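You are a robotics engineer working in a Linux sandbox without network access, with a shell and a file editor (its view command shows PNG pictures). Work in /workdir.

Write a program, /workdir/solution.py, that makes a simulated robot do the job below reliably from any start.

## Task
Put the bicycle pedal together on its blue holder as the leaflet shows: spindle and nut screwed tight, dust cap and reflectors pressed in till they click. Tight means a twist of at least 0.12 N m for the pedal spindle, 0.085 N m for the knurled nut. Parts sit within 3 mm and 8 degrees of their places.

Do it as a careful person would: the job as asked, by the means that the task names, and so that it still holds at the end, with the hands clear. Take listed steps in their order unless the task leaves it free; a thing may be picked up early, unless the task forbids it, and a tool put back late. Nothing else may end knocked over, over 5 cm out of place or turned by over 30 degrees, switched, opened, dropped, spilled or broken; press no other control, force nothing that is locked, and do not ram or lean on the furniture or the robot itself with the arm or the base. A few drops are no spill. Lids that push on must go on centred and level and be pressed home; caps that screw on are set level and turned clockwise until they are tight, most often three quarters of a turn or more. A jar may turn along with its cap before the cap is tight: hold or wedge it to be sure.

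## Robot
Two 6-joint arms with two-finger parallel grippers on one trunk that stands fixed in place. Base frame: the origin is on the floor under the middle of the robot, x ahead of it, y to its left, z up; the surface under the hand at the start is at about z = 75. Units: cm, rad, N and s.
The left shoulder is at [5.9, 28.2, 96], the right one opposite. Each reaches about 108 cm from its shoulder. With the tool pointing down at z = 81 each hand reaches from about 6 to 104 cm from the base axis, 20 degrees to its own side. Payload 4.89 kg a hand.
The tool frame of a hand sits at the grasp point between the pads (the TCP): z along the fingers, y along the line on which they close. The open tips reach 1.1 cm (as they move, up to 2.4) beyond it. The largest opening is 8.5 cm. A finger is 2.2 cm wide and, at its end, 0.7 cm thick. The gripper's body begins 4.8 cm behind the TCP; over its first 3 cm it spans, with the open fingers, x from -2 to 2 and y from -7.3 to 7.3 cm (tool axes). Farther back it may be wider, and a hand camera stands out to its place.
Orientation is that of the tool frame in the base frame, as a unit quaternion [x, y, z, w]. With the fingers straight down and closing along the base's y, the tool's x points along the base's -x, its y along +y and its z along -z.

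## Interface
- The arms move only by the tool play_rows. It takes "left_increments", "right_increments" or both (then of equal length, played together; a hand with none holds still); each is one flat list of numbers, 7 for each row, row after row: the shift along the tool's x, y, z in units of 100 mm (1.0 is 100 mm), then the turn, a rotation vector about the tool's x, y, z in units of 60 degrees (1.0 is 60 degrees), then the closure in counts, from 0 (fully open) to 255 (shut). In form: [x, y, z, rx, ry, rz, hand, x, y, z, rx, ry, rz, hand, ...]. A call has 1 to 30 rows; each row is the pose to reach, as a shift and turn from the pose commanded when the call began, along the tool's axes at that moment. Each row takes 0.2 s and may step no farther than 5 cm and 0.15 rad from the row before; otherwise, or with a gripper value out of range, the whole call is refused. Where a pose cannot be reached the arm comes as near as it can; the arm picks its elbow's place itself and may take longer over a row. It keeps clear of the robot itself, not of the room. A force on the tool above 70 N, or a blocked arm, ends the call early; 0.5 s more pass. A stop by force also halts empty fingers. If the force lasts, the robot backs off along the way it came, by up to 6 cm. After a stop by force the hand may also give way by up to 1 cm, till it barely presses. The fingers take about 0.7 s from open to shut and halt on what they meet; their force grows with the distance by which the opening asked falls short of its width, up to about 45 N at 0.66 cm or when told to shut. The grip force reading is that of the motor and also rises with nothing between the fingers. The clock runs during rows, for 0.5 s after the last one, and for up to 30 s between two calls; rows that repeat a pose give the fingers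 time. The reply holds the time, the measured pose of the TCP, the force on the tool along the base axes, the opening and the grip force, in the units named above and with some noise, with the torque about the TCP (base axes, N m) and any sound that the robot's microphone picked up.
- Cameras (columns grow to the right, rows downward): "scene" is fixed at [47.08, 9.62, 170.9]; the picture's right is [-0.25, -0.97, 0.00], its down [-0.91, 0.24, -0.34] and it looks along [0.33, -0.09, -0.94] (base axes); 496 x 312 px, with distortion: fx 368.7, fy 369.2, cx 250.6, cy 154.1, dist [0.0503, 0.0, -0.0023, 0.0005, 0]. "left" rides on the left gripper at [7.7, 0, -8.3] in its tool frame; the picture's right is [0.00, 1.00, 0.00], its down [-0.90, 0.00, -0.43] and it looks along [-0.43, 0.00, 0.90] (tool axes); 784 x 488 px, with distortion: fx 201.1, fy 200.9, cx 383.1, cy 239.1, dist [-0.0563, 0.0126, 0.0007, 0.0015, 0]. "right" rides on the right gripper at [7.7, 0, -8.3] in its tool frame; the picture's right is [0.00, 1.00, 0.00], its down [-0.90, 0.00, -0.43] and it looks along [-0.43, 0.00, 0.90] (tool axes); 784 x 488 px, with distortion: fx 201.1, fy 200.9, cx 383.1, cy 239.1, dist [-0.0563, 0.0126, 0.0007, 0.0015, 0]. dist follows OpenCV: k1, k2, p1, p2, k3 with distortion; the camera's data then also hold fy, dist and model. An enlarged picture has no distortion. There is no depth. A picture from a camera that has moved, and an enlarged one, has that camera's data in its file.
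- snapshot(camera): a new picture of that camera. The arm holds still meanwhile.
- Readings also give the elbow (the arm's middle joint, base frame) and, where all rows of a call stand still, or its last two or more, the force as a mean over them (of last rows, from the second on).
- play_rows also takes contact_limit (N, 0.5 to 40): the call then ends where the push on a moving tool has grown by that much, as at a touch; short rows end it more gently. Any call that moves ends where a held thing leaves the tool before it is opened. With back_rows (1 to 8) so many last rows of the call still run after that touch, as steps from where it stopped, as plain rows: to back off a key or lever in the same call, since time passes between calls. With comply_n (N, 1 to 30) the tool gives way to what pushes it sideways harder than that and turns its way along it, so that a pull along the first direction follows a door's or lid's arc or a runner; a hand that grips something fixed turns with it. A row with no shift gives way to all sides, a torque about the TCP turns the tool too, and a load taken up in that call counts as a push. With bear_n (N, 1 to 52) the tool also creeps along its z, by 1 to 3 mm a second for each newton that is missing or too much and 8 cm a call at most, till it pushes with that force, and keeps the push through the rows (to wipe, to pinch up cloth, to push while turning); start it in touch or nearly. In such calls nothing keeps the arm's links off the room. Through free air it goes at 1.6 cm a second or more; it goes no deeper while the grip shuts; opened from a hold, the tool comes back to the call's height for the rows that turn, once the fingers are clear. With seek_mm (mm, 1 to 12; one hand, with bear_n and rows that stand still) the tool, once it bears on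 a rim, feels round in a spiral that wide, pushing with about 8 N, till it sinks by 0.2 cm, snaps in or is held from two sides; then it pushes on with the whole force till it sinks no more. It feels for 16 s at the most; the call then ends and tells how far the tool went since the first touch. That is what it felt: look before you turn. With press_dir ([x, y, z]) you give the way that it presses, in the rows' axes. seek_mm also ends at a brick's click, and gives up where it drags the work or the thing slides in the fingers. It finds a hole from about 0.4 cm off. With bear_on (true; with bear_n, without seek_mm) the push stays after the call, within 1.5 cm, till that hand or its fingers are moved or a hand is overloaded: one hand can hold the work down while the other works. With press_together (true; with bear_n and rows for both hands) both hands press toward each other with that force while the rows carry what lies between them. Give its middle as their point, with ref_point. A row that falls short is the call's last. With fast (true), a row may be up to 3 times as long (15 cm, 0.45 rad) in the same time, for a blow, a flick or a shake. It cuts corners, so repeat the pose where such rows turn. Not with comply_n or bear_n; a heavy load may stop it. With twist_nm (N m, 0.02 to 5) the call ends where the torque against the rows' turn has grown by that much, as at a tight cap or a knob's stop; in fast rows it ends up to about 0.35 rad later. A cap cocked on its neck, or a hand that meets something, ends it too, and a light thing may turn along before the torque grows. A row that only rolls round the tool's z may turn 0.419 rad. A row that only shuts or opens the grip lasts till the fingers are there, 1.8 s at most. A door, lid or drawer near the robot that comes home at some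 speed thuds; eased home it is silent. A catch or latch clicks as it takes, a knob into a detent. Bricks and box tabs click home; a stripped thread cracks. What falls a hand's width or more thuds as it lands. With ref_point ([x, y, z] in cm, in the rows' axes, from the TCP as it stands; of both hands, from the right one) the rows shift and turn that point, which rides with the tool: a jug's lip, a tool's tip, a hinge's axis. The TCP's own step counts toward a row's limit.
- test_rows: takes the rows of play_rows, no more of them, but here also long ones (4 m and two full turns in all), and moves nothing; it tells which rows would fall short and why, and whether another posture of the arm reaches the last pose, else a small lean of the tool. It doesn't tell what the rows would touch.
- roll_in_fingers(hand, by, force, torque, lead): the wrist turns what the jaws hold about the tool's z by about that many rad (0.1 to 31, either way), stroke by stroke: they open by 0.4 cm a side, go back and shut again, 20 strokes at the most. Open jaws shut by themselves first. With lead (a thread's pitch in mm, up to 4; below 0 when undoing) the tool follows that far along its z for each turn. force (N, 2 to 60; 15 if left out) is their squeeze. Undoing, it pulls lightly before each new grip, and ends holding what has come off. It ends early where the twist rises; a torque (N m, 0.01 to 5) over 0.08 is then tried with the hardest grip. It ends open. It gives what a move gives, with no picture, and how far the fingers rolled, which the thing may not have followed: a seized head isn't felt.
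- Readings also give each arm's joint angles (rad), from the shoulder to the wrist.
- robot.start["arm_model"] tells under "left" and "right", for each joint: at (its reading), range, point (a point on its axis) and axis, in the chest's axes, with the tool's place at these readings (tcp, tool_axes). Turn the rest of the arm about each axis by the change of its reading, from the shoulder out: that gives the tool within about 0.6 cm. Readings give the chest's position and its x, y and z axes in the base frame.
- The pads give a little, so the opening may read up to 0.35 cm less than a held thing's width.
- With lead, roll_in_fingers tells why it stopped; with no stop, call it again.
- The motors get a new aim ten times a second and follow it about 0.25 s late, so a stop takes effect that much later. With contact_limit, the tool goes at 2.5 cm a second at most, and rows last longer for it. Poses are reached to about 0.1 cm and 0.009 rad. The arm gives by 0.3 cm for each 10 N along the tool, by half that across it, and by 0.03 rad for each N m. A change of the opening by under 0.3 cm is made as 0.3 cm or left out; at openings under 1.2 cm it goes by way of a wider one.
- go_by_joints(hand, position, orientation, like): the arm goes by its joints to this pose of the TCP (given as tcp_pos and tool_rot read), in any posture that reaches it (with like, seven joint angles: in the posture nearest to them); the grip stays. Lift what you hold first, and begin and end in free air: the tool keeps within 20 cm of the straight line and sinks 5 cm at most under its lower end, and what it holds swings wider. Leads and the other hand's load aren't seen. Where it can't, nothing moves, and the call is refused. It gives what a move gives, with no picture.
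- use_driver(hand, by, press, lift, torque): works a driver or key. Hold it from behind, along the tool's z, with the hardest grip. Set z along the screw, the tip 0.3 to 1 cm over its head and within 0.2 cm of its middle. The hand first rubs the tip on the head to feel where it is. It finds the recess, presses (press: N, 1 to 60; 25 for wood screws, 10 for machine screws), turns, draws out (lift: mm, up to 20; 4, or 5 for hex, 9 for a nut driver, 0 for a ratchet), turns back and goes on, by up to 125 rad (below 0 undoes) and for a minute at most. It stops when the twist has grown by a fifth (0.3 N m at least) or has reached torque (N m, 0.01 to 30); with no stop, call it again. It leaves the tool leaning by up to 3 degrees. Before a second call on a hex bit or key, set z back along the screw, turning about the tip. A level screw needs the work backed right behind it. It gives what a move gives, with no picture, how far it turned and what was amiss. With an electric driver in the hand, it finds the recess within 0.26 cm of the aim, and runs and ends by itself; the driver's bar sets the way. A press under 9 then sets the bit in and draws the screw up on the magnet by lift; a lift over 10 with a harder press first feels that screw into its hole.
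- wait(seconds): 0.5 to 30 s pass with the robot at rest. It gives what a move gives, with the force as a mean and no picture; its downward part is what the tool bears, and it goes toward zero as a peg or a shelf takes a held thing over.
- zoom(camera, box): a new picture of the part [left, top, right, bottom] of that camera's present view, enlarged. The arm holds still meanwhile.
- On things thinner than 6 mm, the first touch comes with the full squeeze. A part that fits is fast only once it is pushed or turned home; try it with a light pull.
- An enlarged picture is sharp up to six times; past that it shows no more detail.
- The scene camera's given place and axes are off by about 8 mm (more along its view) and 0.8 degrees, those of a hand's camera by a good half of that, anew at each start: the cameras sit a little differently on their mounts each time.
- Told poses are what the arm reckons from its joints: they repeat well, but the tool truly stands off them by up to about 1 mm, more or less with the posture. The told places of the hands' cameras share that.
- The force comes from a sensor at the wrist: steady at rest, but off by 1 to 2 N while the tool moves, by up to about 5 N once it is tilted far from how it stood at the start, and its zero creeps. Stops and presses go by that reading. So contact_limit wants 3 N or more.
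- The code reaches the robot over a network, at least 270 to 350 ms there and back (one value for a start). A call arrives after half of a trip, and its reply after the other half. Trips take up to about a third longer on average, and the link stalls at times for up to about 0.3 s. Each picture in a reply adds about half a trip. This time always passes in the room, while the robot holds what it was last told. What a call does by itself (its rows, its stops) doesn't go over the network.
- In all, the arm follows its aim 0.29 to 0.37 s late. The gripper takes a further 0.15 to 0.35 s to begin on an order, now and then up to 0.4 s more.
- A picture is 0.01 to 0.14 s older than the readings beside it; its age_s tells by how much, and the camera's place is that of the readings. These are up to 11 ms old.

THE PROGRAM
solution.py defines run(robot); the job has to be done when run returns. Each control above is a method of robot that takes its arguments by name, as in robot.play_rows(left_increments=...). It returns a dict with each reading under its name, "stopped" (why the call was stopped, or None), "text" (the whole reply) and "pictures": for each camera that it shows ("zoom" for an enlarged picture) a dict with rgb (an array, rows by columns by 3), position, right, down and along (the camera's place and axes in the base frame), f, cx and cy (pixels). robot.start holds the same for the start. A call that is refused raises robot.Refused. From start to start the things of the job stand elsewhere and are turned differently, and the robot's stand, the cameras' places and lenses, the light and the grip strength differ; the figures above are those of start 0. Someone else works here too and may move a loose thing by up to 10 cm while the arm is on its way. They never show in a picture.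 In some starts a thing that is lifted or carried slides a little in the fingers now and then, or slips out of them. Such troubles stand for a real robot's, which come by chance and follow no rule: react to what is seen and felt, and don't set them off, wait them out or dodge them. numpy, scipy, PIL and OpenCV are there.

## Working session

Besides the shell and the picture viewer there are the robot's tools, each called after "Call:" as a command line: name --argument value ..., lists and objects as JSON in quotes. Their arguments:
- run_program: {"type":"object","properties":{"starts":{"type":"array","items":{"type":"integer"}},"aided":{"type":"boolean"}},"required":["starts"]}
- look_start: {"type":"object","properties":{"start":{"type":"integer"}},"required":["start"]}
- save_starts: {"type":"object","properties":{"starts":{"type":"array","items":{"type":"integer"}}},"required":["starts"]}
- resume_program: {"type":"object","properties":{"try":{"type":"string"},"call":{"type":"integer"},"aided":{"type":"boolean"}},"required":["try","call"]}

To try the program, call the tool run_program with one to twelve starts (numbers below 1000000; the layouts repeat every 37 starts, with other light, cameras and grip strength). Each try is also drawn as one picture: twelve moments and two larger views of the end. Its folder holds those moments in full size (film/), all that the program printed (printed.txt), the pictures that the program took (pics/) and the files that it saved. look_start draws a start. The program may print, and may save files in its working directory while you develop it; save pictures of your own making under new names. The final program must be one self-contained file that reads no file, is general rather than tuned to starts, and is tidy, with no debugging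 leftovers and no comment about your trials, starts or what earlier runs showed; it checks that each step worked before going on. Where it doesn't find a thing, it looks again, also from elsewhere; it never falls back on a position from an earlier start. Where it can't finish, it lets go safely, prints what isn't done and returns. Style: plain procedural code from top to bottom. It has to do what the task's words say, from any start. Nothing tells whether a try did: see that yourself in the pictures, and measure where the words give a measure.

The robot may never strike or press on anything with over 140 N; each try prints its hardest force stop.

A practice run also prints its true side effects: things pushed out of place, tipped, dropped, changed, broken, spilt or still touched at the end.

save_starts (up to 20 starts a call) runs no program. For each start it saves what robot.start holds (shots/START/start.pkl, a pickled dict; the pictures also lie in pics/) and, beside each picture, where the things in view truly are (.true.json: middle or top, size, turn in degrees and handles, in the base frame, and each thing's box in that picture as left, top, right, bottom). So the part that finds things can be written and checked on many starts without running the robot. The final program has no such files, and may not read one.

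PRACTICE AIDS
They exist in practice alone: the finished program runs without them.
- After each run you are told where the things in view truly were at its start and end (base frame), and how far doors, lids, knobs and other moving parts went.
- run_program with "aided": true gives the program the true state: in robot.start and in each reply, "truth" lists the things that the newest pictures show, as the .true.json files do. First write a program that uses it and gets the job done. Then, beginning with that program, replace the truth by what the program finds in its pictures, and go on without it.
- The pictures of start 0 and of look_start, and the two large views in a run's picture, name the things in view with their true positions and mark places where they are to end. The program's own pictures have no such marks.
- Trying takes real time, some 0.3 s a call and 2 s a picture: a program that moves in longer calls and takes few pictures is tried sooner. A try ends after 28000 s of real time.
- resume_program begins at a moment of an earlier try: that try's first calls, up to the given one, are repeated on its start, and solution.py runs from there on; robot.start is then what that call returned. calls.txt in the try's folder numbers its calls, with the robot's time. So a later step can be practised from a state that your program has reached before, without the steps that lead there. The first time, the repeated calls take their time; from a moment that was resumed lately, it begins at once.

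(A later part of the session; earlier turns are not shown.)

```bash
cd /workdir && cat src/c_vision.py
```

```text
# ---------------------------------------------------------------- pictures

LENS = np.array([7.69, 0, -8.365])
LENS_AXES = np.array([[0, 1, 0], [-0.9026, 0, -0.4305], [-0.4305, 0, 0.9026]]).T
CHANNEL = {'blue': 0, 'red': 1, 'yellow': 2, 'orange': 2, 'black': 3, 'grey': 4, 'steel': 5, 'robot': 6}


def look(hand, point, radius):
    """An enlarged picture of what lies within a radius of a point."""
    p, R = pose(hand)
    x, y, depth = (point - p - R @ LENS) @ R @ LENS_AXES
    x, y = x / depth, y / depth
    square = min(x * x + y * y, 4.0)
    f = 201 * (1 - 0.0563 * square + 0.0126 * square ** 2)
    half = np.array([392, 244]) / np.clip(244 * depth / (201 * radius * np.hypot(1, y)), 1, 6)
    middle = np.clip([383 + f * x, 239 + f * y], half, [784, 488] - half)
    picture = call('zoom', camera=hand, box=[int(round(v)) for v in (*(middle - half), *(middle + half))])
    keep(hand, picture['pictures']['zoom'])  #DEV
    return view_of(hand, picture['pictures']['zoom'])


def view_of(hand, picture):
    """A picture with its camera, the gripper in it, and maps of how blue, red, yellow, dark and cool it is."""
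    if hand not in S['tint']:
        wood = np.median(picture['rgb'].reshape(-1, 3), axis=0) + 1
        S['tint'][hand] = np.clip([1.07, 1, 0.87] / (wood / wood[1]), 0.88, 1.12)
    rgb = cv2.GaussianBlur((picture['rgb'] * S['tint'][hand]).astype(np.float32), (0, 0), 0.8)
    r, g, b = rgb[..., 0], rgb[..., 1], rgb[..., 2]
    cool = (b - r) / (b + r + 12)
    hues = [(cool - 0.06) / 0.3, ((r - g) / (r + g + 12) - 0.2) / 0.3, (-cool - 0.22) / 0.28]
    maps = np.dstack([np.clip(m, 0, 1) for m in hues] + [-np.log(rgb.max(-1) + 12) / 0.55, np.minimum(cool, 0.15) / 0.12])
    return {'hand': hand, 'rgb': rgb, 'maps': maps, 'f': picture['f'], 'middle': np.array([picture['cx'], picture['cy']]),
            'told': (np.array(picture['position']), np.array([picture[k] for k in ('right', 'down', 'along')]).T),
            'gripper': (gripper_shape(max(opening(hand), 0))[:-1], *pose(hand))}


def camera_of(view, mount=None):
    mount = S['mount'][view['hand']] if mount is None else mount
    eye, axes = view['told']
    return eye + axes @ mount[:3], axes @ Rotation.from_rotvec(mount[3:]).as_matrix()


def project(view, points, mount=None):
    eye, axes = camera_of(view, mount)
    q = ((points - eye).reshape(-1, 3) @ axes).reshape(np.shape(points))
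    return view['f'] * q[..., :2] / np.maximum(q[..., 2:], 0.5) + view['middle']


def pixel_size(view, point):
    eye, axes = camera_of(view)
    return (point - eye) @ axes[:, 2] / view['f']


def inside(view, pixels, border=0):
    return ((pixels >= border) & (pixels < np.array(view['rgb'].shape[1::-1]) - 1 - border)).all(-1)


# ---------------------------------------------------------------- what a shape should look like

def circle_span(radius, origin, rays):
    a, b = (rays[:, :2] ** 2).sum(1) + 1e-12, rays[:, :2] @ origin[:2]
    square = b * b - a * (origin[:2] @ origin[:2] - radius ** 2)
    root = np.sqrt(np.maximum(square, 0))
    return np.where(square > 0, (-b - root) / a, np.inf), np.where(square > 0, (-b + root) / a, -np.inf)


def hit_distance(piece, origin, rays):
    """How far each ray goes till it meets the piece."""
    low, high = (np.array(piece['z'])[:, None] - origin[2]) / (rays[:, 2] + 1e-12)
    near, far = np.minimum(low, high), np.maximum(low, high)
    if 'radius' in piece:
        enter, leave = circle_span(piece['radius'], origin, rays)
        near, far = np.maximum(near, enter), np.minimum(far, leave)
        enter, leave = circle_span(piece['bore'], origin, rays)
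        near = np.where((enter < near) & (near < leave), leave, near)
    else:
        corners = piece['corners']
        outward = (np.roll(corners, -1, 0) - corners)[:, ::-1] * [1, -1]
        slope = rays[:, :2] @ outward.T + 1e-12
        crossing = ((corners - origin[:2]) * outward).sum(1) / slope
        near = np.maximum(near, np.where(slope < 0, crossing, -np.inf).max(1))
        far = np.minimum(far, np.where(slope > 0, crossing, np.inf).min(1))
    return np.where((0 < near) & (near < far), near, np.inf)


def edge_points(piece, eye, spacing):
    """Points along the edges of a piece, and along its outline as seen from the eye, with their directions."""
    z0, z1 = piece['z']
    lines, parts = [], []
    if 'radius' in piece:
        for radius in (piece['radius'], piece['bore']):
            around = polygon(1, max(12, int(2 * np.pi * radius / spacing)))
            for z in (z0, z1) if radius else ():
                parts.append(np.c_[radius * around, np.full(len(around), z), -around[:, 1], around[:, 0], 0 * around[:, 0]])
        if np.hypot(*eye[:2]) > piece['radius']:
            for side in (-1, 1):
                a = np.arctan2(eye[1], eye[0]) + side * np.arccos(piece['radius'] / np.hypot(*eye[:2]))
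                lines.append([[piece['radius'] * np.cos(a), piece['radius'] * np.sin(a), z] for z in (z0, z1)])
    else:
        for a, b in zip(piece['corners'], np.roll(piece['corners'], -1, 0)):
            lines += [[[*a, z0], [*a, z1]], [[*a, z0], [*b, z0]], [[*a, z1], [*b, z1]]]
    for a, b in np.array(lines):
        length = np.linalg.norm(b - a)
        count = int(round(length / spacing))
        shares = (np.arange(count) + 0.5) / max(count, 1)
        parts.append(np.c_[a + np.outer(shares, b - a), np.tile((b - a) / length, (count, 1))])
    return np.vstack(parts)


def outline(view, things, others, spacing, most=3000):
    """The visible edges of some things: points, normals in the picture, and the contrast expected at each."""
    eye, axes = camera_of(view)
    points, ways = [], []
    for shape, p, Q in things:
        local = np.vstack([edge_points(piece, (eye - p) @ Q, spacing) for piece in shape if 'blunt' not in piece])
        local = local[np.argsort(np.arange(len(local)) * 0.618034 % 1)[:most]]
        points.append(local[:, :3] @ Q.T + p)
        ways.append(local[:, 3:] @ Q.T)
    points, ways = np.vstack(points), np.vstack(ways)
    pixels = project(view, points)
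    normals = (project(view, points + 0.01 * ways) - pixels)[:, ::-1] * [1, -1]
    normals /= np.linalg.norm(normals, axis=1, keepdims=True) + 1e-12
    probes = np.vstack([pixels, pixels - normals, pixels + normals])
    rays = np.c_[(probes - view['middle']) / view['f'], np.ones(len(probes))] @ axes.T
    depth, channel = np.full(len(rays), np.inf), np.full(len(rays), CHANNEL['steel'])
    for shape, p, Q in things + others + [view['gripper']]:
        for piece in shape:
            distance = hit_distance(piece, (eye - p) @ Q, rays @ Q)
            channel[distance < depth] = CHANNEL[piece['colour']]
            depth = np.minimum(depth, distance)
    seen = inside(view, pixels, 4) & (depth[:len(points)] > (points - eye) @ axes[:, 2] - 0.03)
    _, before, after = channel.reshape(3, -1)
    sign = np.sign(after - before)
    channel = np.where(sign == 0, CHANNEL['black'], np.minimum(before, after))
    weight = np.where(sign == 0, np.array([0, 0.15, 0.15, 0.15, 0.3, 0.5, 0])[before], 1.0)
    seen &= (weight > 0) & ((channel < CHANNEL['black']) | (np.maximum(before, after) < CHANNEL['robot']))
    return {'points': points[seen], 'normals': normals[seen], 'channel': channel[seen], 'sign': sign[seen],
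            'weight': weight[seen]}


def blurred(view, blur):
    blur = max(1, int(round(blur)))
    if blur not in view:
        view[blur] = cv2.GaussianBlur(view['maps'], (0, 0), 0.6 * blur) if blur > 1 else view['maps']
    return view[blur], blur


def contrast(view, edges, pixels, blur):
    """How well the picture shows the expected contrast across each edge point at these pixels, from -1 to 1."""
    maps, blur = blurred(view, blur)
    sides = []
    for side in (-1, 1):
        spots = np.rint(pixels + side * (blur + 0.5) * edges['normals']).astype(int)
        sides.append(maps[np.clip(spots[..., 1], 0, maps.shape[0] - 1), np.clip(spots[..., 0], 0, maps.shape[1] - 1),
                          edges['channel']])
    step = sides[0] - sides[1]
    return np.clip(np.where(edges['sign'] == 0, np.abs(step), step * edges['sign']), -1, 1)


def agreement(view, edges, points, blur):
    """The mean contrast along the edges, were they at these points."""
    return contrast(view, edges, project(view, points), blur) @ edges['weight'] / (edges['weight'].sum() + 3)


def matches(view, edges, reach):
    """For each edge point the pixel on its normal where the picture's edge lies, and how clear that is."""
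    pixels = project(view, edges['points'])
    offsets = np.arange(-reach - 1.5, reach + 1.6, 0.5)
    spots = pixels + offsets[:, None, None] * edges['normals']
    values = map_coordinates(view['maps'], [spots[..., 1], spots[..., 0], np.broadcast_to(edges['channel'], spots.shape[:2])],
                             order=1, mode='nearest')
    step = values[:-6] - values[6:]
    step = np.where(edges['sign'] == 0, np.abs(step), step * edges['sign'])
    offsets = offsets[3:-3, None]
    peak = (step * (1 - 0.5 * (offsets / reach) ** 2)).argmax(0)
    near = np.maximum(step, 0) ** 3 * (np.abs(offsets - offsets[peak, 0]) <= 1.5)
    shift_by = (near * offsets).sum(0) / (near.sum(0) + 1e-9)
    clear = np.clip(2 * step[peak, np.arange(len(peak))] - 0.1, 0, 1) * edges['weight']
    return pixels + shift_by[:, None] * edges['normals'], clear


# ---------------------------------------------------------------- fitting shapes to pictures

def displace(points, pivot, frame, change):
    """Points moved by changes of (x, y, z in cm; turns about x, y, z in degrees) in a frame through a pivot."""
    change = np.atleast_2d(change)
    turns = Rotation.from_rotvec(np.radians(change[:, 3:]) @ frame.T).as_matrix()
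    return (points - pivot) @ turns.transpose(0, 2, 1) + (pivot + change[:, :3] @ frame.T)[:, None]


def fit(views, things, others, pivot, leeway, frame=np.eye(3), most=3000):
    """Moves things, as one and within a leeway, till their edges lie on those in the pictures.

    Gives their new places and a score from 0 (not there) to about 1.
    """
    leeway = np.array(leeway, float)
    free = leeway > 0
    pixel = np.mean([pixel_size(view, pivot) for view in views])
    size = max(np.linalg.norm(hull(shape) @ Q.T + p - pivot, axis=1).max() for shape, p, Q in things)
    unit = np.r_[np.full(3, pixel), np.full(3, np.degrees(pixel / size))]

    def apply(change):
        origin_and_axes = [displace(np.vstack([p, p + Q.T]), pivot, frame, change)[0] for _, p, Q in things]
        return [(thing[0], rows[0], (rows[1:] - rows[0]).T) for thing, rows in zip(things, origin_and_axes)]

    def outlines(spacing):
        each = [(view, outline(view, things, others, spacing, most)) for view in views]
        return [(view, edges) for view, edges in each if len(edges['points']) >= 12]

    span = leeway / unit
    while span.max() > 3:
        blur = 2.0
        while np.prod(2 * np.ceil(span / (1.5 * blur)) + 1) > 4000:
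            blur *= 1.2
        ticks = [np.linspace(-s, s, 2 * int(np.ceil(s / (1.5 * blur))) + 1) for s in span]
        changes = np.stack(np.meshgrid(*ticks), -1).reshape(-1, 6) * unit
        scores = sum(agreement(view, edges, displace(edges['points'], pivot, frame, changes), blur)
                     for view, edges in outlines(max(0.04 * size, 6 * pixel))) / len(views)
        best = changes[np.argmax(scores - 0.01 * ((changes[:, free] / leeway[free]) ** 2).sum(1))]
        things, pivot = apply(best), pivot + frame @ best[:3]
        span = np.minimum(span, min(2.5 * blur, 0.6 * span.max())) * (blur > 2)
    for reach in (4, 3, 2):
        rows = [np.zeros((0, 2 + free.sum()))]
        for view, edges in outlines(max(0.015 * size, 4 * pixel)):
            targets, clear = matches(view, edges, reach)
            moved_to = project(view, displace(edges['points'], pivot, frame, np.vstack([np.zeros(6), np.diag(unit)[free]])))
            rows.append(np.c_[clear, ((targets - moved_to[0]) * edges['normals']).sum(1),
                              ((moved_to[1:] - moved_to[0]) * edges['normals']).sum(2).T])
        rows = np.vstack(rows)
        clear, misses, slopes = rows[:, 0], rows[:, 1], rows[:, 2:]
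        amounts = np.zeros(free.sum())
        for _ in range(5):
            weights = clear / (1 + ((misses - slopes @ amounts) / (0.4 * reach)) ** 2)
            amounts = np.linalg.solve(slopes.T * weights @ slopes + 0.1 * np.eye(free.sum()), slopes.T * weights @ misses)
        change = amounts @ np.diag(unit)[free]
        things, pivot = apply(change), pivot + frame @ change[:3]
    scores = [agreement(view, edges, edges['points'], max(1, 0.03 / pixel))
              for view, edges in outlines(max(0.015 * size, 4 * pixel))]
    return [thing[1:] for thing in things], sum(scores) / max(len(scores), 0.67 * len(views))


def calibrate(hand, views):
    """Finds how the hand's camera really sits, and where the holder is, from views of the holder."""
    for leeway in ((2.2, 2.2, 2.0, 0, 0, 6), (0.2, 0.2, 0.2, 0, 0, 1), (0.05, 0.05, 0, 0, 0, 0)):
        p, Q = S['holder']
        pairs = []
        for view in views:
            (where,), score = fit([view], [(SHAPE['holder'], p, Q)], [], p + UP * 2, leeway)
            if score > 0.4:
                edges = outline(view, [(SHAPE['holder'], *where)], [], 0.15)
                targets, clear = matches(view, edges, 2)
                local = (edges['points'] - where[0]) @ where[1]
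                pairs.append((view, local, targets, edges['normals'] * (clear * (1 + (local[:, 2] > 3)))[:, None]))
        if len(pairs) < 4:
            return False

        def misses(x):
            each = [((project(view, local @ spin(x[9]).T + x[6:9], x[:6]) - targets) * normals).sum(1)
                    for view, local, targets, normals in pairs]
            return np.concatenate(each + [3 * x[:3], 200 * x[3:6]])

        x = least_squares(misses, np.r_[S['mount'][hand], p, heading(Q[:, 0])], loss='soft_l1', x_scale='jac').x
        S['mount'][hand], S['holder'], S['board'][hand] = x[:6], (x[6:9], spin(x[9])), x[8]
    note('calibrated', hand, len(pairs), x[:3], np.degrees(x[3:6]), x[6:], round(np.std(misses(x)), 2))  #DEV
    return True


# ---------------------------------------------------------------- picking parts out of pictures

# For each thing: the colour that gives it away, the height on its axis at which that shows,
# and the scores with which it is believed from afar and from close by.
MARK = {'holder': ('blue', 2.0, 0.45, 0.4), 'seal': ('red', 0.3, 0.5, 0.38), 'large bearing': ('blue', 0.8, 0.27, 0.45),
        'reflector': ('orange', 3.0, 0.58, 0.36), 'sleeve': ('yellow', 2.5, 0.5, 0.38),
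        'small bearing': ('yellow', 0.8, 0.5, 0.45), 'cap': ('black', 1.0, 0.6, 0.5),
        'spindle': ('black', 1.8, 0.42, 0.29), 'body': ('black', 3.0, 0.38, 0.26), 'nut': ('grey', 0.9, 0.33, 0.33)}


def stain(view, colour):
    """Where a picture has this colour, from 0 to 1."""
    blue, red, yellow, dark, cool = view['maps'].transpose(2, 0, 1)
    r, g, _ = view['rgb'].transpose(2, 0, 1)
    if colour == 'black':
        return np.clip(dark - np.percentile(dark, 30) - 1, 0, 1) * (g - r < 0.09 * (g + r + 12)) * (blue < 0.5)
    if colour == 'grey':
        around = cv2.medianBlur(np.clip(40 * cool + 160, 0, 255).astype(np.uint8), 71) / 40 - 4
        return np.clip(1.5 * (cool - around) - 0.3, 0, 1) * (dark < np.percentile(dark, 30) + 1.2) * (blue < 0.5)
    if colour == 'orange':
        return yellow * (red < 0.8) * np.clip(0.5 + 4 * red, 0, 1)
    return {'blue': blue, 'red': red * (red > 0.7), 'yellow': yellow * (red < 0.8) * np.clip(1 - 2 * red, 0.5, 1)}[colour]


def silhouette(view, things, wanted):
    """The pixels of the wanted pieces of some things."""
    mask = np.zeros(view['rgb'].shape[:2], np.uint8)
    for shape, p, Q in things:
        for piece in filter(wanted, shape):
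            corners = project(view, piece['points'] @ Q.T + p)
            cv2.fillConvexPoly(mask, cv2.convexHull(np.rint(corners).astype(np.int32)), 1)
    return mask


def leads(view, name, middle, half):
    """The strongest patches of a thing's colour over a level field, where no known thing accounts for them."""
    colour, mark = MARK[kind(name)][:2]
    things, wider = scenery() + [view['gripper']], np.ones((9, 9))
    known = silhouette(view, things, lambda piece: colour in ('black', 'grey') or CHANNEL[piece['colour']] == CHANNEL[colour])
    image = stain(view, colour) * (1 - cv2.dilate(known, wider))
    if name in S['last seen'] and colour in ('black', 'grey', 'blue'):
        plate = cv2.erode(silhouette(view, things, lambda piece: piece is PLATE), wider)
        upon = silhouette(view, things, lambda piece: piece['colour'] != 'blue' and piece['z'] != FENCE[0]['z'])
        image = np.maximum(image, plate * (1 - cv2.dilate(upon, wider)) * np.clip(1 - 1.5 * view['maps'][..., 0], 0, 1))
    ticks = [np.arange(-h, h, CELL) for h in half[:2]]
    cells = np.stack(np.meshgrid(*ticks, [mark]), -1)[:, :, 0] @ middle[1].T + middle[0]
    strength = cv2.remap(image.astype(np.float32), project(view, cells).astype(np.float32), None, cv2.INTER_LINEAR)
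    size = {'holder': 3.0, 'body': 1.2, 'sleeve': 0.8, 'reflector': 0.8}.get(kind(name), 0.55) / CELL
    strength = cv2.GaussianBlur(strength, (0, 0), size)
    peaks = (strength == cv2.dilate(strength, np.ones((int(4 * size) | 1,) * 2))) & (strength > 0.06)
    if S['holder']:
        peaks &= (cells - S['holder'][0]) @ S['holder'][1][:, 0] < BOARD[0] - 0.5
    peaks &= strength > (0.15 if name in S['last seen'] else 0.4) * (strength * peaks).max()
    return sorted(zip(strength[peaks], cells[peaks]), key=lambda lead: -lead[0])[:4]


def floor_under(hand, points):
    """Height of the table, the board or the holder's plate under some points."""
    p, Q = S['holder']
    out = np.abs((points - p) @ Q)[..., :2]
    on_plate = (out < PLATE['corners'].max(0) - 0.3).all(-1)
    return S['board'][hand] - BOARD[2] * (out > BOARD[:2] + 0.3).any(-1) + PLATE['z'][1] * on_plate


def looks(name, Q):
    """The shape that a part shows. The nut's knurl mirrors the board, unless it is turned up to the light."""
    return [tube(0.82, 0.43, 0, height(name), 'grey')] if name == 'nut' and abs(Q[2, 2]) < 0.5 else SHAPE[kind(name)]


def in_line(view, name, sighted, z, axes):
    """The place of a part's mark, were it in line with a sighted point while the part's origin is at height z."""
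    eye = camera_of(view)[0]
    return eye + (sighted - eye) * (z + axes[2, 2] * MARK[kind(name)][1] - eye[2]) / (sighted[2] - eye[2])


def size_up(view, name, sighted, z, axes, reach):
    """Fits a part that rests at a height with its mark in line with a sighted point; gives (score, place, axes)."""
    pivot = in_line(view, name, sighted, z, axes)
    p = pivot - axes[:, 2] * MARK[kind(name)][1]
    swing = 16 * (kind(name) in SYMMETRY or abs(axes[2, 2]) < 0.9)
    ((p, Q),), score = fit([view], [(looks(name, axes) + stand_of(name, p, axes), p, axes)], scenery(), pivot,
                           (reach, reach, 0, 0, 0, swing))
    ends = project(view, np.array([p, p + Q[:, 2] * height(name)]))
    return score * (0.5 + 0.5 * inside(view, ends, 8).mean()), p, Q


def standing_heights(name):
    """How high above the board an undisturbed part may stand, each height with the trust in it."""
    return [(0, 1.0)] + [(-piece['z'][0], 1.12) for piece in STAND.get(kind(name), [])[:1]]


def hunt(views, name):
    """Looks for an upright part in some pictures of the board and maps it if it shows clearly."""
    found = [(0.0, None, None)]
    for view in views:
        for strength, sighted in leads(view, name, S['holder'], BOARD):
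            for z, trust in standing_heights(name):
                for yaw in range(0, SYMMETRY.get(kind(name), 1), 30):
                    score, p, Q = size_up(view, name, sighted, S['board'][view['hand']] + z, spin(yaw),
                                          3.0 if height(name) > 4 else 1.0)
                    found.append((score * trust * (0.8 + 0.3 * strength), p, Q))
    score, p, Q = max(found, key=lambda option: option[0])
    note_hunt(name, found)  #DEV
    if score > MARK[kind(name)][2]:
        S['loose'][name] = p, Q


def attitudes(name):
    """Axes spread over all the ways in which a fallen part may stand, lean or lie."""
    k = kind(name)
    ways = [spin(yaw) * [1, s, s] for yaw in range(0, SYMMETRY.get(k, 1), 30) for s in (1, -1)[:1 + (k in ('body', 'cap'))]]
    for lean in {'body': (30, 60, 90, 120), 'cap': (30, 60, 90, 120, 150)}.get(k, (30, 60, 90)):
        for yaw in range(0, 180 if lean == 90 and k not in ONE_WAY_UP else 360, 30):
            rolls = {'reflector': (0, 90), 'body': (90,), 'spindle': (30,)}.get(k, (0,))
            ways += [spin(yaw) @ spin(lean, (0, 1, 0)) @ spin(roll) for roll in rolls]
    return ways


def make_out(views, name, sighted):
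    """Finds how a part lies near a sighted point, from views on several sides; gives (score, place, axes)."""
    hand = views[0]['hand']
    others = [thing for thing in scenery() if np.linalg.norm((thing[1] - sighted)[:2]) < 14]

    def trial(p, Q, pivot, leeway, frame, most):
        ((p, Q),), score = fit(views, [(looks(name, Q), p, Q)], others, pivot, leeway, frame, most)
        corners = hull(SHAPE[kind(name)]) @ Q.T + p
        gap = (corners[:, 2] - floor_under(hand, corners)).min()
        shown = np.mean([inside(view, project(view, corners)) for view in views])
        return score * shown * (1 - 0.6 * np.clip(-gap - 0.15, 0, 1) - 0.3 * np.clip(gap - 0.3, 0, 0.4)), p, Q

    def polish(p, Q, reach, swing, most):
        leeway = (reach, reach, reach, swing, swing, swing * (kind(name) in SYMMETRY))
        return trial(p, Q, p + Q[:, 2] * height(name) / 2, leeway, Q, most)

    def slots_match(p, Q):
        """Only the slots tell the body's two ends apart."""
        slots = [piece if abs(piece['corners'][:, 0].mean()) > 4.2 else blunt(piece) for piece in SHAPE['body']]
        return fit(views, [(slots, p, Q)], others, p, (0.02, 0.02, 0.02, 0, 0, 0))[1]

    found, reach = [], 1.2 + 0.8 * (height(name) > 4) + 1.5 * (name == 'body')
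    for floor in set(floor_under(hand, sighted + np.c_[2.5 * polygon(1, 8), np.zeros(8)])):
        for Q in attitudes(name):
            pivot = in_line(views[0], name, sighted, floor + 0.5 + depth_below(name, Q), Q)
            leeway = (reach, reach, 0.7, 0, 0, 16 * (kind(name) in SYMMETRY or abs(Q[2, 2]) < 0.9))
            found.append(trial(pivot - Q[:, 2] * MARK[kind(name)][1], Q, pivot, leeway, np.eye(3), 250))
    found.sort(key=lambda option: -option[0])
    _, p, Q = max((polish(p, Q, 0.4, 16, 400) for _, p, Q in found[:6]), key=lambda option: option[0])
    ends = [polish(p, Q, 0.15, 5, 3000), polish(*end_for_end(name, p, Q), 0.3, 5, 3000)]
    return max(ends, key=lambda end: end[0] + (slots_match(*end[1:]) if name == 'body' else 0))


def settled(hand, name, p, Q):
    """The exact place of a part that was seen about standing or lying on a flat; None if it leans on something."""
    up = Q[2]
    if kind(name) in ('body', 'reflector') or abs(up[2]) > 0.7:
        ideal = np.sign(up) * (np.abs(up) == np.abs(up).max())
    else:
        ideal = np.r_[up[:2] / np.linalg.norm(up[:2]), -0.075 * (name == 'spindle')]
    roll_shows = 0.2 if kind(name) == 'reflector' and ideal[2] == 0 else 1
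    if np.degrees(np.linalg.norm((ideal - up) * [roll_shows, roll_shows, 1])) > (5 if height(name) > 4 else 8):
        return None
    middle = p + Q[:, 2] * height(name) / 2
    Q = swung(Q @ ideal, UP) @ Q
    p = middle - Q[:, 2] * height(name) / 2
    z = floor_under(hand, middle) + depth_below(name, Q)
    return np.r_[p[:2], z if abs(z - p[2]) < 0.35 else p[2]], Q
```

```bash
cd /workdir && cat src/d_move.py src/e_sight.py
```

```text
# ---------------------------------------------------------------- getting about

def in_reach(hand, stops):
    """Whether the arm can follow straight lines through these (TCP, az, tilt)."""
    for (p0, az0, tilt0), (p1, az1, tilt1) in zip(stops, stops[1:]):
        for share in np.linspace(0.1, 0.9, 9):
            R = tool_axes(az0 + share * (az1 - az0), tilt0 + share * (tilt1 - tilt0))
            if slack(hand, p0 + share * (p1 - p0), R) < -0.3:
                return False
    return True


def travel(hand, tcp, az, tilt):
    """Goes up, across over everything and stays above tcp; True if it got there."""
    z_end = max(tcp[2], travel_height(tool_axes(az, tilt)))
    load_swings = S['held'] is not None and abs(tilt - angles(hand)[1]) > 20
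    rise(hand, max(travel_height(pose(hand)[1]), (z_end + 1.5) * load_swings))
    start, end = (pose(hand)[0], *angles(hand)), (np.r_[tcp[:2], z_end], az, tilt)
    stops = [start, end]
    for inward in range(4, 30, 4):
        if in_reach(hand, stops):
            break
        stops = [start]
        for p, a, t in (start, end):
            out = (p - [6, 42 * SIDE[hand], 0]) * [1, 1, 0]
            stops.append((p - inward * out / np.linalg.norm(out), a, t))
        stops.append(end)
    return all(go(hand, *stop) for stop in stops[1:])


def park(hand):
    if np.linalg.norm(pose(hand)[0][:2] - [45, 48 * SIDE[hand]]) > 3:
        travel(hand, np.array([45, 48 * SIDE[hand], 100]), 0, 10)


def take_over(hand):
    """Only one hand at a time works over the board."""
    park('left' if hand == 'right' else 'right')
    S['busy'] = hand


def stand_over(hand, point, az, tilt, spot, gap, above):
    """Brings a spot of the empty tool to a little above a point."""
    take_over(hand)
    rise(hand, travel_height(pose(hand)[1]))
    S['gap'][hand] = gap
    point = point + UP * above
    return (travel(hand, point - tool_axes(az, tilt) @ spot, az, tilt)
            and go(hand, point, az, tilt, spot, step=2.5))


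# ---------------------------------------------------------------- looking about

# Views of the holder that pin down a camera: (az, tilt, the holder's place along the tool's x and z).
SURVEY = ((100, 0, 4, 10), (100, 0, 4, 4), (60, 50, 10, 4), (60, 50, 10, 20), (0, 0, 10, 20),
          (-80, 50, 10, 4), (-100, 0, 4, 4), (-120, 50, 10, 20))


def drawn_in(hand, tcp, R):
    """The place nearest to tcp, on the way to the shoulder, that the arm reaches with ease."""
    inward = ([6, 42 * SIDE[hand], 0] - tcp) * [1, 1, 0]
    places = [tcp + k * inward / np.linalg.norm(inward) for k in range(30)]
    return next((p for p in places if slack(hand, p, R) > 0.5), places[-1])


def overlook(hand, point, az, radius):
    """A picture of the surroundings of a point from well above."""
    take_over(hand)
    rise(hand, travel_height(pose(hand)[1]))
    S['gap'][hand] = 0
    R = tool_axes(az, 20)
    travel(hand, drawn_in(hand, point + spin(az) @ [-13.5, 0, 29] - R @ LENS, R), az, 20)
    return look(hand, point, radius)


def find_holder():
    for hand, y in (('right', -5), ('left', 10), ('right', -30), ('left', 30)):
        middle = np.array([80, y, TABLE + BOARD[2]])
        view = overlook(hand, middle, 0, 26)
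        found = [(0, None)]
        for _, sighted in leads(view, 'holder', (middle, np.eye(3)), (25, 40)):
            for yaw in range(0, 180, 30):
                (where,), score = fit([view], [(SHAPE['holder'], sighted - 2 * UP, spin(yaw))], [], sighted,
                                      (2.5, 2.5, 2.5, 0, 0, 16))
                found.append((score, where))
        score, where = max(found, key=lambda option: option[0])
        note('holder', len(found), round(score, 2), where and where[0])  #DEV
        if score > MARK['holder'][2]:
            S['holder'] = where[0], spin(wrap(heading(where[1][:, 0]), 180))
            return
    raise Trouble('the blue holder cannot be found')


def gauge(hand):
    """Looks at the holder from all round to learn how the hand's camera sits."""
    views, land = [], relief()
    for az, tilt, x, z in SURVEY:
        R, target = tool_axes(az * SIDE[hand], tilt), S['holder'][0] + 3 * UP
        tcp = target - R @ [x, 0, z]
        tcp = drawn_in(hand, np.r_[tcp[:2], max(tcp[2], travel_height(R))], R)
        across, down, depth = (target - tcp - R @ LENS) @ R @ LENS_AXES
        clear = -0.85 < down / depth < (0.08 if abs(across / depth) < 0.6 else 0.4) and abs(across / depth) < 1.1
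        if clear and crowding(land, tcp, R, 0) == 0 and travel(hand, tcp, az * SIDE[hand], tilt):
            views.append(look(hand, target - UP, 8))
    return calibrate(hand, views)


def survey():
    """Finds the holder and every part."""
    find_holder()
    views = []
    for hand in ('right', 'left'):
        for y in (9, 29):
            p, Q = S['holder']
            views.append(overlook(hand, p + Q @ [-3.5, y * SIDE[hand], 0], 0, 16.5))
        if not (gauge(hand) or gauge(hand)):
            raise Trouble(f'the {hand} camera does not see the holder clearly')
    for name in PARTS:
        hunt(views, name)
    for name in PARTS:
        if name not in S['loose']:
            search(name)


def hand_for(point):
    return S['busy'] if point[1] * SIDE[S['busy']] > -12 else 'left' if point[1] > 0 else 'right'


def search(name):
    """Looks for a part: first where it was last seen, then all over the board, then from other sides."""
    p, Q = S['holder']
    last = np.r_[S['last seen'].setdefault(name, p)[:2], p[2]]
    spots = sorted((p + Q @ [-3.5, y, 0] for y in (-29, -9, 9, 29)), key=lambda spot: np.linalg.norm(spot - last))
    rounds = [[(last, 0)] + [(spot, 0) for spot in spots] + [(spot - 16 * Q[:, 0], 0) for spot in spots],
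              [(spot + 5 * Q[:, 0], az) for az in (70, -70) for spot in spots]]
    for stations, patience in zip(rounds, (2, 4)):
        examined = []
        for point, az in stations:
            for _, sighted in leads(overlook(hand_for(point), point, az, 16), name, (point, Q), (18, 18)):
                tried = [spot for other, spot in S['mistakes'] if other == name] + examined * patience
                if sum(np.linalg.norm((spot - sighted)[:2]) < 2.5 for spot in tried) < patience:
                    examined.append(sighted)
                    if examine(name, sighted):
                        return
    raise Trouble(f'the {name} cannot be found')


def examine(name, sighted):
    """Looks at a patch of colour from three sides; if it is the part, maps how it lies and gives True."""
    hand, radius = hand_for(sighted), max(6, 1.1 * height(name))
    point = np.r_[sighted[:2], S['board'][hand]]
    views = [overlook(hand, point + UP, 0, radius)]
    patches = [patch for _, patch in leads(views[0], name, (point, np.eye(3)), (5, 5))]
    if not patches:
        return False
    sighted = min(patches, key=lambda patch: np.linalg.norm(patch - sighted) > 3)
    views += [overlook(hand, np.r_[sighted[:2], point[2] + 1], az, radius) for az in (70, -70)]
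    score, p, Q = make_out(views, name, sighted)
    note_examine(name, score, p, Q)  #DEV
    if score < MARK[kind(name)][3]:
        return False
    if Q[2, 2] < 0 and name not in ONE_WAY_UP:
        p, Q = end_for_end(name, p, Q)
    S['loose'][name] = settled(hand, name, p - 0.1 * UP, Q) or (p - 0.1 * UP, Q)
    return True


def close_look(hand, name, p, Q):
    return look(hand, p + Q[:, 2] * 0.55 * height(name), {'spindle': 6.5, 'body': 5.0}.get(name, max(2.4, 0.7 * height(name))))


def sight(hand, name, where, reach):
    """Measures a loose part from close by; None if it is not within reach of where it was."""
    p, Q = where
    view = close_look(hand, name, p, Q)
    heights = [(S['board'][hand] + z, trust) for z, trust in standing_heights(name)]
    if name in S['last seen']:
        heights = [((settled(hand, name, p, Q) or where)[0][2], 1.0)]
    fits = [(trust, *size_up(view, name, p + Q[:, 2] * MARK[kind(name)][1], z, Q, reach)) for z, trust in heights]
    _, score, p, Q = max(fits, key=lambda option: option[0] * option[1])
    if name in ('seal', 'large bearing') and score > 0.7:
        shape = SHAPE[name] + stand_of(name, p, Q)
        ((by_size, _),), _ = fit([view], [(shape, p, Q)], [], p, (0.02, 0.02, 0.02, 0, 0, 0))
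        p = p + 0.5 * (by_size - p) * (abs(by_size[2] - p[2]) < 0.2)
    note_sight(hand, name, score, p, Q)  #DEV
    return (p, Q) if score > 0.9 * MARK[kind(name)][3] else None


def sight_held():
    """Checks how the held part sits between the fingers, and takes note if it has slid."""
    hand, name, foot, axes = S['held']
    tcp, R = pose(hand)
    things = in_hand()
    view = close_look(hand, name, *things[0][1:])
    ((p, Q),), score = fit([view], things, scenery(), tcp + R @ [0, 0, 1.5], (0.3, 0.02, 0, 0, 0, 0),
                           spin(angles(hand)[0]))
    note_held(score, R.T @ (p - things[0][1]))  #DEV
    if score > 0.2:
        S['held'] = hand, name, R.T @ (p - tcp), axes


def in_hand():
    """The held part as a thing in the room, if there is one."""
    if S['held'] is None:
        return []
    hand, name, foot, axes = S['held']
    tcp, R = pose(hand)
    return [(SHAPE[kind(name)], tcp + R @ foot, R @ axes)]


def sight_fitted(view, name, seeds, leeway, least):
    """Finds how a part on the tower is turned and how high it sits; True if it shows with at least this score."""
    start, Q = placed(name)
    riders = [n for n in S['fitted'] if name == 'body' and kind(n) == 'reflector']
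    others = scenery([name] + riders) + in_hand()
    ((p, Q),), score = max((fit([view], [(SHAPE[kind(name)], start, spin(yaw) @ Q)], others, start + UP * height(name) / 2, leeway)
                            for yaw in seeds), key=lambda option: option[1])
    note('fitted', name, round(score, 2), p - S['holder'][0], round(heading(Q[:, 0]), 1), brief(true_of(name, p)))  #DEV
    if score < least or np.linalg.norm((p - start)[:2]) > 0.7:
        return False
    z = max(p[2] - S['holder'][0][2], SEAT[kind(name)])
    S['fitted'][name] = np.r_[S['fitted'][name][0][:2], z], carrier(name)[1].T @ Q
    return True


def sight_tower(hand):
    """Measures the holder again as this hand sees it, and the body's turn on it; True if they were seen."""
    p, Q = S['holder'] = np.r_[S['holder'][0][:2], S['board'][hand]], S['holder'][1]
    view = look(hand, p + UP * (6 if 'body' in S['fitted'] else 2.5), 7.5)
    others = scenery()[1:] + in_hand()
    (where,), score = fit([view], [(SHAPE['holder'], p, Q)], others, p + 2 * UP, (0.4, 0.4, 0, 0, 0, 3))
    note('tower', hand, round(score, 2), where[0], round(heading(where[1][:, 0]), 1), true_brief('holder'))  #DEV
    if score > 0.4:
        S['holder'] = where
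    if 'body' in S['fitted']:
        leeway = (0.02, 0.02, 0, 0, 0, 15)
        return sight_fitted(view, 'body', [0], leeway, 0.4) or sight_fitted(view, 'body', range(0, 180, 20), leeway, 0.3)
    return score > 0.4


def sight_hexagon(hand):
    view = look(hand, placed('spindle')[0] + 1.8 * UP, 2.8)
    return sight_fitted(view, 'spindle', (0, 20, 40), (0, 0, 0.6, 0, 0, 11), 0.3)


def view_tower():
    """Looks down on the tower from close above it."""
    point, spot = S['holder'][0] + 17 * UP, np.array([0, 0, 4.0])
    stance = best_stance(point, lambda tilt: spot, 6.0, (15, 20, 25, 30, 35))
    if stance is None:
        raise Trouble('no hand can look at the pedal')
    hand, az, tilt = stance
    stand_over(hand, point, az, tilt, spot, 6.0, 0)
    return sight_tower(hand)


def on_tower(name, Q):
    """Looks whether a part sits on its place or a little above it, turned about as these axes are."""
    hand = S['busy']
    rise(hand, travel_height(pose(hand)[1]))
    p = goal_of(name)[0]
    holder, axes = carrier(name)
    S['fitted'][name] = axes.T @ (p + 0.9 * UP - holder), axes.T @ Q
    for again in (np.linalg.norm((pose(hand)[0] - p)[:2]) > 5, True):
        if again:
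            view_tower()
        view = close_look(S['busy'], name, *placed(name))
        seeds = {'spindle': (0, 20, 40), 'body': (0, 20, -20)}.get(name, [0])
        if sight_fitted(view, name, seeds, (0.1, 0.1, 1.2, 0, 0, 11 * (len(seeds) > 1)), max(0.25, 0.65 * MARK[kind(name)][2])):
            return True
    del S['fitted'][name]
    return False
```

```bash
cd /workdir && cat src/f_steps.py
```

```text
# ---------------------------------------------------------------- fetching

def holds(hand, width):
    return -0.4 < opening(hand) - width < 0.25


def held_width():
    return gripped(S['held'][1], S['held'][3])[1]


def forget(name):
    """Takes a part off the map of the board; the stand that it rested on stays."""
    p, Q = S['loose'].pop(name)
    if stand_of(name, p, Q):
        S['stands'][name] = stand_of(name, p, Q), p, Q
    S['last seen'][name] = p


def still_there(hand, name, reach):
    """Looks at a loose part again and keeps what was seen; False if it is gone or has shifted."""
    p, Q = before = S['loose'].pop(name)
    seen = sight(hand, name, before, reach)
    S['loose'][name] = seen or before
    if seen is None:
        S['mistakes'].append((name, p + Q[:, 2] * MARK[kind(name)][1]))
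        forget(name)
        return False
    turned = abs(heading(seen[1] @ Q[0]))
    return np.abs((seen[0] - p) / [0.8, 0.8, 0.3]).max() < 1 and (turned < 12 or name == 'spindle')


def pick_up(name):
    """Takes a part into a hand; True if it is then ready to be brought to its place."""
    if name not in S['loose']:
        search(name)
    plan = plan_carry(name)
    note('plan', name, plan and plan[:2] + plan[3:], S['loose'][name][0])  #DEV
    if plan is None:
        raise Trouble(f'no hand can take the {name} from where it is')
    hand, direct, (p, Q), up, az, tilt, spot, gap = plan
    S['loose'][name] = p, Q

    def point():
        return S['loose'][name][0] + S['loose'][name][1][:, 2] * up

    above = (hull(SHAPE[kind(name)]) @ Q[2]).max() - Q[2, 2] * up + 2.5
    arrived = stand_over(hand, point(), az, tilt, spot, gap, above)
    if arrived:
        if not still_there(hand, name, 1.2):
            return False
        if name != 'spindle' or Q[2, 2] < 0.999:
            az += heading(S['loose'][name][1] @ Q[0])
        go(hand, point() + UP * (above - 1.0), az, tilt, spot)
        arrived = come_down(hand, point(), az, tilt, spot)
        if not still_there(hand, name, 0.4):
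            S['failed'].append((az, tilt))
            return False
    if not (arrived and come_down(hand, point(), az, tilt, spot)):
        S['failed'].append((az, tilt))
        return False
    if spot[2] > 2.1:
        shift(hand, -0.4 * UP, step=0.1, contact_limit=4)
    jaws(hand, 0)
    tcp, R = pose(hand)
    axes, width = gripped(name, R.T @ S['loose'][name][1])
    foot = R.T @ (point() - tcp) * [1, 0, 1] - axes[:, 2] * up
    forget(name)
    if not holds(hand, width):
        S['failed'].append((az, tilt))
        jaws(hand, gap)
        return False
    S['held'], S['failed'] = (hand, name, foot, axes), []
    if not direct:
        put_down()
    return direct


def come_down(hand, point, az, tilt, spot):
    """Brings a spot of the tool gently to a point; True if it is there or nearly."""
    def off():
        return np.linalg.norm(point - pose(hand)[0] - pose(hand)[1] @ spot)

    if off() > 0.2:
        go(hand, point, az, tilt, spot, step=0.5, contact_limit=6)
    return off() < 0.3


def lost():
    """True if the held part has slipped out of the hand."""
    hand, name = S['held'][:2]
    if not holds(hand, held_width()):
        jaws(hand, 0)
    if not holds(hand, held_width()):
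        note('LOST', name)  #DEV
        S['held'], S['last seen'][name] = None, pose(hand)[0]
    return S['held'] is None


def let_go():
    """Opens the jaws; a hand that leans far draws back the way its fingers point."""
    hand, name, foot, _ = S['held']
    tcp, R = pose(hand)
    gap = held_width() + 0.8
    S['held'], S['last seen'][name] = None, tcp + R @ foot
    jaws(hand, gap)
    if abs(angles(hand)[1]) > 35:
        shift(hand, -3.5 * R[:, 2], step=1.0)


def put_down():
    """Sets the held part on a free place of the board."""
    hand, name = S['held'][:2]
    plan = plan_stopover(hand, S['held'][1:], held_width() + 0.8)
    note('PUT DOWN', name, plan)  #DEV
    if plan is not None:
        tcp, az, tilt = plan
        if travel(hand, tcp, az, tilt) and go(hand, tcp + 1.5 * UP, az, tilt, step=2.0):
            go(hand, tcp - 2 * UP, az, tilt, step=0.3, contact_limit=4)
    if lost():
        return
    if plan is None or np.linalg.norm(pose(hand)[0] - plan[0] + UP) > 2.5:
        raise Trouble(f'the {name} cannot be set down')
    let_go()


def line_up(hand, name, entry):
    """Holds the part upright just above the height where it meets the tower; gives (az, tilt) or None."""
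    for _ in range(3):
        cost, az, tilt = arrival(hand, S['held'][1:], held_width() + 0.6, tower_relief(name))
        if not np.isfinite(cost):
            return None
        point = np.r_[goal_of(name)[0][:2], S['holder'][0][2] + entry + 1.0]
        arrived = travel(hand, point - tool_axes(az, tilt) @ S['held'][2], az, tilt)
        if lost():
            return None
        if arrived:
            sight_held()
            sight_tower(hand)
            foot, axes = S['held'][2:]
            p, Q = goal_of(name)
            askew = wrap(heading(Q[:, 0]) - heading(tool_axes(az, tilt) @ axes[:, 0]), 180)
            if kind(name) in ('body', 'reflector') and abs(askew) < 8:
                az += askew
            go(hand, np.r_[p[:2], S['holder'][0][2] + entry + 0.4], az, tilt, foot, step=1.0)
            return None if lost() else (az, tilt)
    return None


def foot_height():
    """Height of the held part's foot above the holder's foot."""
    hand, _, foot, _ = S['held']
    tcp, R = pose(hand)
    return (tcp + R @ foot)[2] - S['holder'][0][2]


def lower(hand, name, stance, enough, force):
    """Lowers the held part till its foot is below the height that is enough; on a rim it feels for the way in."""
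    low = S['holder'][0][2] + LET_GO.get(kind(name), SEAT[kind(name)]) - 0.3
    for feel in (False, True, True, True):
        if feel:
            bear(hand, 8, rows=2, seek_mm=3)
        else:
            go(hand, np.r_[goal_of(name)[0][:2], low], *stance, S['held'][2], step=0.4, contact_limit=force)
        if lost():
            return False
        note('set', name, feel, 'foot', round(foot_height(), 2), 'enough', enough, S['reply'][hand + '_force'])  #DEV
        if foot_height() < enough:
            return True
    return False


def mount(name, entry, enough, force, twist=False):
    """Fetches a part and leaves it on the tower; with twist it gets a sixth of a turn clockwise under a push."""
    for _ in range(16):
        if not pick_up(name):
            continue
        hand, axes = S['held'][0], goal_of(name)[1]
        for _ in range(2):
            stance = S['held'] and line_up(hand, name, entry)
            if stance and lower(hand, name, stance, enough, force):
                if twist:
                    push = 0.45 * S['reply'][hand + '_grasp_force'] if 'bearing' in name else 4
                    bear(hand, push, rows=4)
                    turn(hand, goal_of(name)[0], -55, step=4, bear_n=push)
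                    note('twisted in', name, round(foot_height(), 2))  #DEV
                if name == 'body':
                    axes = spin(heading(in_hand()[0][2][:, 0]))
                let_go()
        if S['held'] is not None:
            put_down()
        elif on_tower(name, axes):
            return
    raise Trouble(f'the {name} would not go onto its place')


def mark_home(name):
    offset, axes = S['fitted'][name]
    S['fitted'][name] = np.r_[offset[:2], SEAT[kind(name)]], axes


# ---------------------------------------------------------------- pressing and screwing

def press(name, forces, gap=0.0, tilts=TILTS, azimuths=AZIMUTHS, aside=0.0, clicks=False):
    """Presses on a fitted part with the fingertips; True once it is home."""
    def spot(tilt):
        return np.array([1.0 * (tilt > 0), 0, tip_reach(gap)])

    def top():
        p, Q = placed(name)
        return p + UP * height(name) + aside * Q[:, 0]

    home = S['holder'][0][2] + SEAT[kind(name)] + height(name)
    beside = [n for n in S['fitted'] if n != 'cap' or name == 'cap']
    stance = best_stance(np.r_[top()[:2], home], spot, gap, tilts, azimuths, beside)
    if stance is None:
        raise Trouble(f'no hand can press on the {name}')
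    hand, az, tilt = stance
    other = hand != S['busy']
    stand_over(hand, top(), az, tilt, spot(tilt), gap, 3.0 if gap == 0 else SPINDLE_TOP - SEAT[name] + 1.0)
    if other:
        sight_tower(hand)
    go(hand, top() + UP * 0.8, az, tilt, spot(tilt), step=0.5, contact_limit=8)
    go(hand, np.r_[top()[:2], home - 0.5], az, tilt, spot(tilt), step=0.4, contact_limit=5)
    clicked = 'heard' in S['reply']['text']
    proud = (pose(hand)[0] + pose(hand)[1] @ spot(tilt))[2] - home
    for force in forces:
        if clicked and clicks:
            break
        clicked = 'heard' in bear(hand, force)['text']
        proud = (pose(hand)[0] + pose(hand)[1] @ spot(tilt))[2] - home
        note('press', name, force, round(proud, 2), clicked)  #DEV
    note('pressed', name, stance, round(proud, 2), clicked)  #DEV
    rise(hand, pose(hand)[0][2] + 1.5)
    if abs(proud) < 0.3:
        mark_home(name)
    return abs(proud) < 0.3


def screw_down(name, grip, spot, gap):
    """Takes a part at a height above its seat and turns it, stroke by stroke, till it resists; gives the hand and sweep."""
    def point():
        return goal_of(name)[0] + UP * grip

    plan = plan_strokes(point(), spot, gap, TILTS[:8], list(S['fitted']))
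    note('strokes', name, plan)  #DEV
    if plan is None:
        raise Trouble(f'no hand can turn the {name}')
    hand, tilt, first, last = plan
    stand_over(hand, point(), first, tilt, spot(tilt), gap, 4.5)
    sight_tower(hand)
    go(hand, point(), first, tilt, spot(tilt), step=0.5, contact_limit=8)
    turns, balks = 0.0, 0
    while balks < 2 and turns < 7:
        swing_back(hand, point(), first, tilt, spot(tilt))
        jaws(hand, 0)
        if not holds(hand, WIDTH[name]):
            jaws(hand, gap)
            return None
        stopped = turn(hand, point(), last - first, PITCH, twist_nm=0.08)['stopped']
        made = wrap(first - angles(hand)[0] - 120) + 120
        turns += made / 360
        note('stroke', name, round(turns, 2), stopped and stopped[:60])  #DEV
        jaws(hand, gap)
        balks = balks + 1 if made < 30 else 0
        if stopped and turns > 5:
            break
    mark_home(name)
    return plan


def swing_back(hand, point, az, tilt, spot):
    """Turns the open jaws back around what stands between them."""
    if az - angles(hand)[0] > 10:
        turn(hand, point, az - angles(hand)[0])
    tcp, R = pose(hand)
    if np.linalg.norm(tcp + R @ spot - point) > 0.08:
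        go(hand, point, az, tilt, spot, step=1.0)


def tighten(hand, centre, last, aim, step):
    """Shuts the jaws and turns clockwise, at most to the heading last; True once the twist reaches the aim."""
    gap = S['gap'][hand]
    zero = 0.0
    for _ in range(3):
        play(hand, [(np.zeros(3), np.zeros(3))] * 2)
        zero += twist_on(hand, centre) / 3
    jaws(hand, 0)
    twist = 0.0
    while twist < aim and angles(hand)[0] - 5 > last:
        turn(hand, centre, -step if twist > 0.08 else -5)
        twist = twist_on(hand, centre) - zero
        note('twist', round(angles(hand)[0]), round(twist, 3), opening(hand))  #DEV
    jaws(hand, gap)
    return twist >= aim


def fit_spindle():
    def shaft_spot(tilt):
        return np.array([0, 0, 1.2])

    def hex_spot(tilt):
        return np.array([0.7, 0, tip_reach(2.0) - 0.35])

    mount('spindle', BOSS_TOP, BOSS_TOP - 0.15, 5, twist=True)
    screw_down('spindle', 9.3, shaft_spot, 2.0)
    for _ in range(6):
        centre = S['holder'][0] + UP * (BOSS_TOP + 0.7)
        plan = plan_strokes(centre, hex_spot, 3.2, (30, 35), ['spindle'])
        note('hex', plan)  #DEV
        if plan is None:
            break
        hand, tilt, first, last = plan
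        stand_over(hand, centre, first - 30, tilt, hex_spot(tilt), 3.2, 3.0)
        sight_tower(hand)
        if not sight_hexagon(hand):
            continue
        p, Q = placed('spindle')
        if p[2] - S['holder'][0][2] > SEAT['spindle'] + 0.2:
            screw_down('spindle', 9.3, shaft_spot, 2.0)
            continue
        centre = np.r_[p[:2], centre[2]]
        az = first - (first - heading(Q[:, 0])) % 60
        go(hand, centre + UP * 1.5, az, tilt, hex_spot(tilt))
        go(hand, centre, az, tilt, hex_spot(tilt), step=0.4, contact_limit=8)
        if tighten(hand, centre, max(last, az - 70), 0.27, 2):
            return mark_home('spindle')
    raise Trouble('the spindle is not tight')


def fit_bearing(name, rest, least_tilt):
    mount(name, SPINDLE_TOP, rest, 8, twist=True)
    if not any(press(name, (22, 32, 42, 50), 1.05, [t for t in TILTS if t >= least_tilt]) for _ in range(3)):
        raise Trouble(f'the {name} does not go home')


def fit_loosely(name):
    mount(name, SPINDLE_TOP, SEAT[name] + 0.35, 8)
    mark_home(name)


def fit_nut():
    def spot(tilt):
        return np.array([0.6 * (tilt > 6), 0, 2.0])

    mount('nut', SPINDLE_TOP, SPINDLE_TOP - 0.1, 5, twist=True)
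    for aim in (0.14, 0.125, 0.11, 0.11):
        plan = screw_down('nut', 0.6, spot, 2.6)
        if plan is None:
            if not on_tower('nut', np.eye(3)):
                mount('nut', SPINDLE_TOP, SPINDLE_TOP - 0.1, 5, twist=True)
            continue
        hand, tilt, first, last = plan
        passes = 0
        for _ in range(4):
            if passes < 2:
                centre = placed('nut')[0] + UP * 0.6
                swing_back(hand, centre, first, tilt, spot(tilt))
                passes += tighten(hand, centre, max(last, first - 70), aim, 4)
        if passes == 2 and press('nut', (), 1.05):
            return
    raise Trouble('the nut is not tight')


def square_body():
    """The body spins freely on its bearings: turns it to lie along the holder."""
    for _ in range(3):
        if not view_tower():
            continue
        p, Q = placed('body')
        error = wrap(heading(goal_of('body')[1][:, 0]) - heading(Q[:, 0]), 180)
        note('body yaw error', round(error, 1))  #DEV
        if abs(error) < 3:
            return
        turn_body(p + UP * 4.9, heading(Q[:, 0]), error)
    raise Trouble('the body does not lie along the holder')


def turn_body(hub, yaw, error):
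    spot = np.array([0, 0, 1.8])
    for share in (1.0, 0.5, 0.25):
        best = None
        for tilt in TILTS:
            for az in wrap(yaw + np.array([0, 180, 15, -15, 165, 195, 30, -30, 150, 210])):
                for hand in SIDE:
                    ends = [(a, tool_axes(a, tilt)) for a in (az, az + share * error)]
                    if best is None and all(abs(a) < 150 and slack(hand, hub - R @ spot + UP * 5, R) > 0.3 for a, R in ends):
                        best = hand, az, tilt
        if best is not None:
            hand, az, tilt = best
            stand_over(hand, hub, az, tilt, spot, 4.0, 4.5)
            if go(hand, hub, az, tilt, spot, step=0.5, contact_limit=6):
                jaws(hand, 0)
                turn(hand, hub, share * error)
                jaws(hand, 4.0)
            return


def fit_cap():
    mount('cap', SPINDLE_TOP, SEAT['cap'] + 0.5, 8)
    if not any(press('cap', (20, 30, 40, 50), clicks=True) for _ in range(2)):
        raise Trouble('the dust cap does not click in')


def fit_reflector(name):
    mount(name, 11.1, 9.0, 5)
    p, Q = placed(name)
    azimuths = wrap(heading(Q[:, 1]) + np.array([0, 180]))
    if not any(press(name, (15, 25, 35, 50), azimuths=azimuths[np.abs(azimuths) < 150], aside=0.4 * S['slots'][0],
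                     clicks=True) for _ in range(2)):
        raise Trouble('a reflector does not click in')
    S['slots'].pop(0)


# ---------------------------------------------------------------- the job

def run(robot):
    S.update(robot=robot, reply=robot.start, gap={'left': 8.5, 'right': 8.5}, stands={}, loose={}, fitted={},
             hulls={}, busy='left', held=None, slots=[-1, 1], holder=None, board={}, mistakes=[], failed=[], tint={},
             mount={hand: np.zeros(6) for hand in SIDE})
    S['last seen'] = {}
    begin_log()  #DEV
    steps = [('finding the parts', survey),
             ('spindle', fit_spindle),
             ('seal ring', lambda: fit_loosely('seal')),
             ('large bearing', lambda: fit_bearing('large bearing', 6.3, 25)),
             ('sleeve', lambda: fit_loosely('sleeve')),
             ('body', lambda: fit_loosely('body')),
             ('small bearing', lambda: fit_bearing('small bearing', SPINDLE_TOP - 0.06, 0)),
             ('nut', fit_nut),
             ('dust cap', fit_cap),
             ('body in line', square_body),
             ('first reflector', lambda: fit_reflector('reflector 1')),
             ('second reflector', lambda: fit_reflector('reflector 2')),
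             ('last check of the body', square_body)]
    steps = D.get('steps', list)(steps)  #DEV
    try:
        while steps:
            note_step(steps[0][0])  #DEV
            steps[0][1]()
            steps.pop(0)
            note_truth()  #DEV
        print('The pedal is assembled.')
    except (Trouble, robot.Refused) as reason:
        print(f'Stopped: {reason}. Not done: {", ".join(name for name, _ in steps)}.')
        note('STOPPED', reason)  #DEV
        note_truth()  #DEV
    try:
        if S['held'] is not None:
            put_down()
        for hand in sorted(SIDE, key=lambda hand: hand != S['busy']):
            park(hand)
    except (Trouble, robot.Refused) as reason:
        print(f'The hands are not clear: {reason}.')
```

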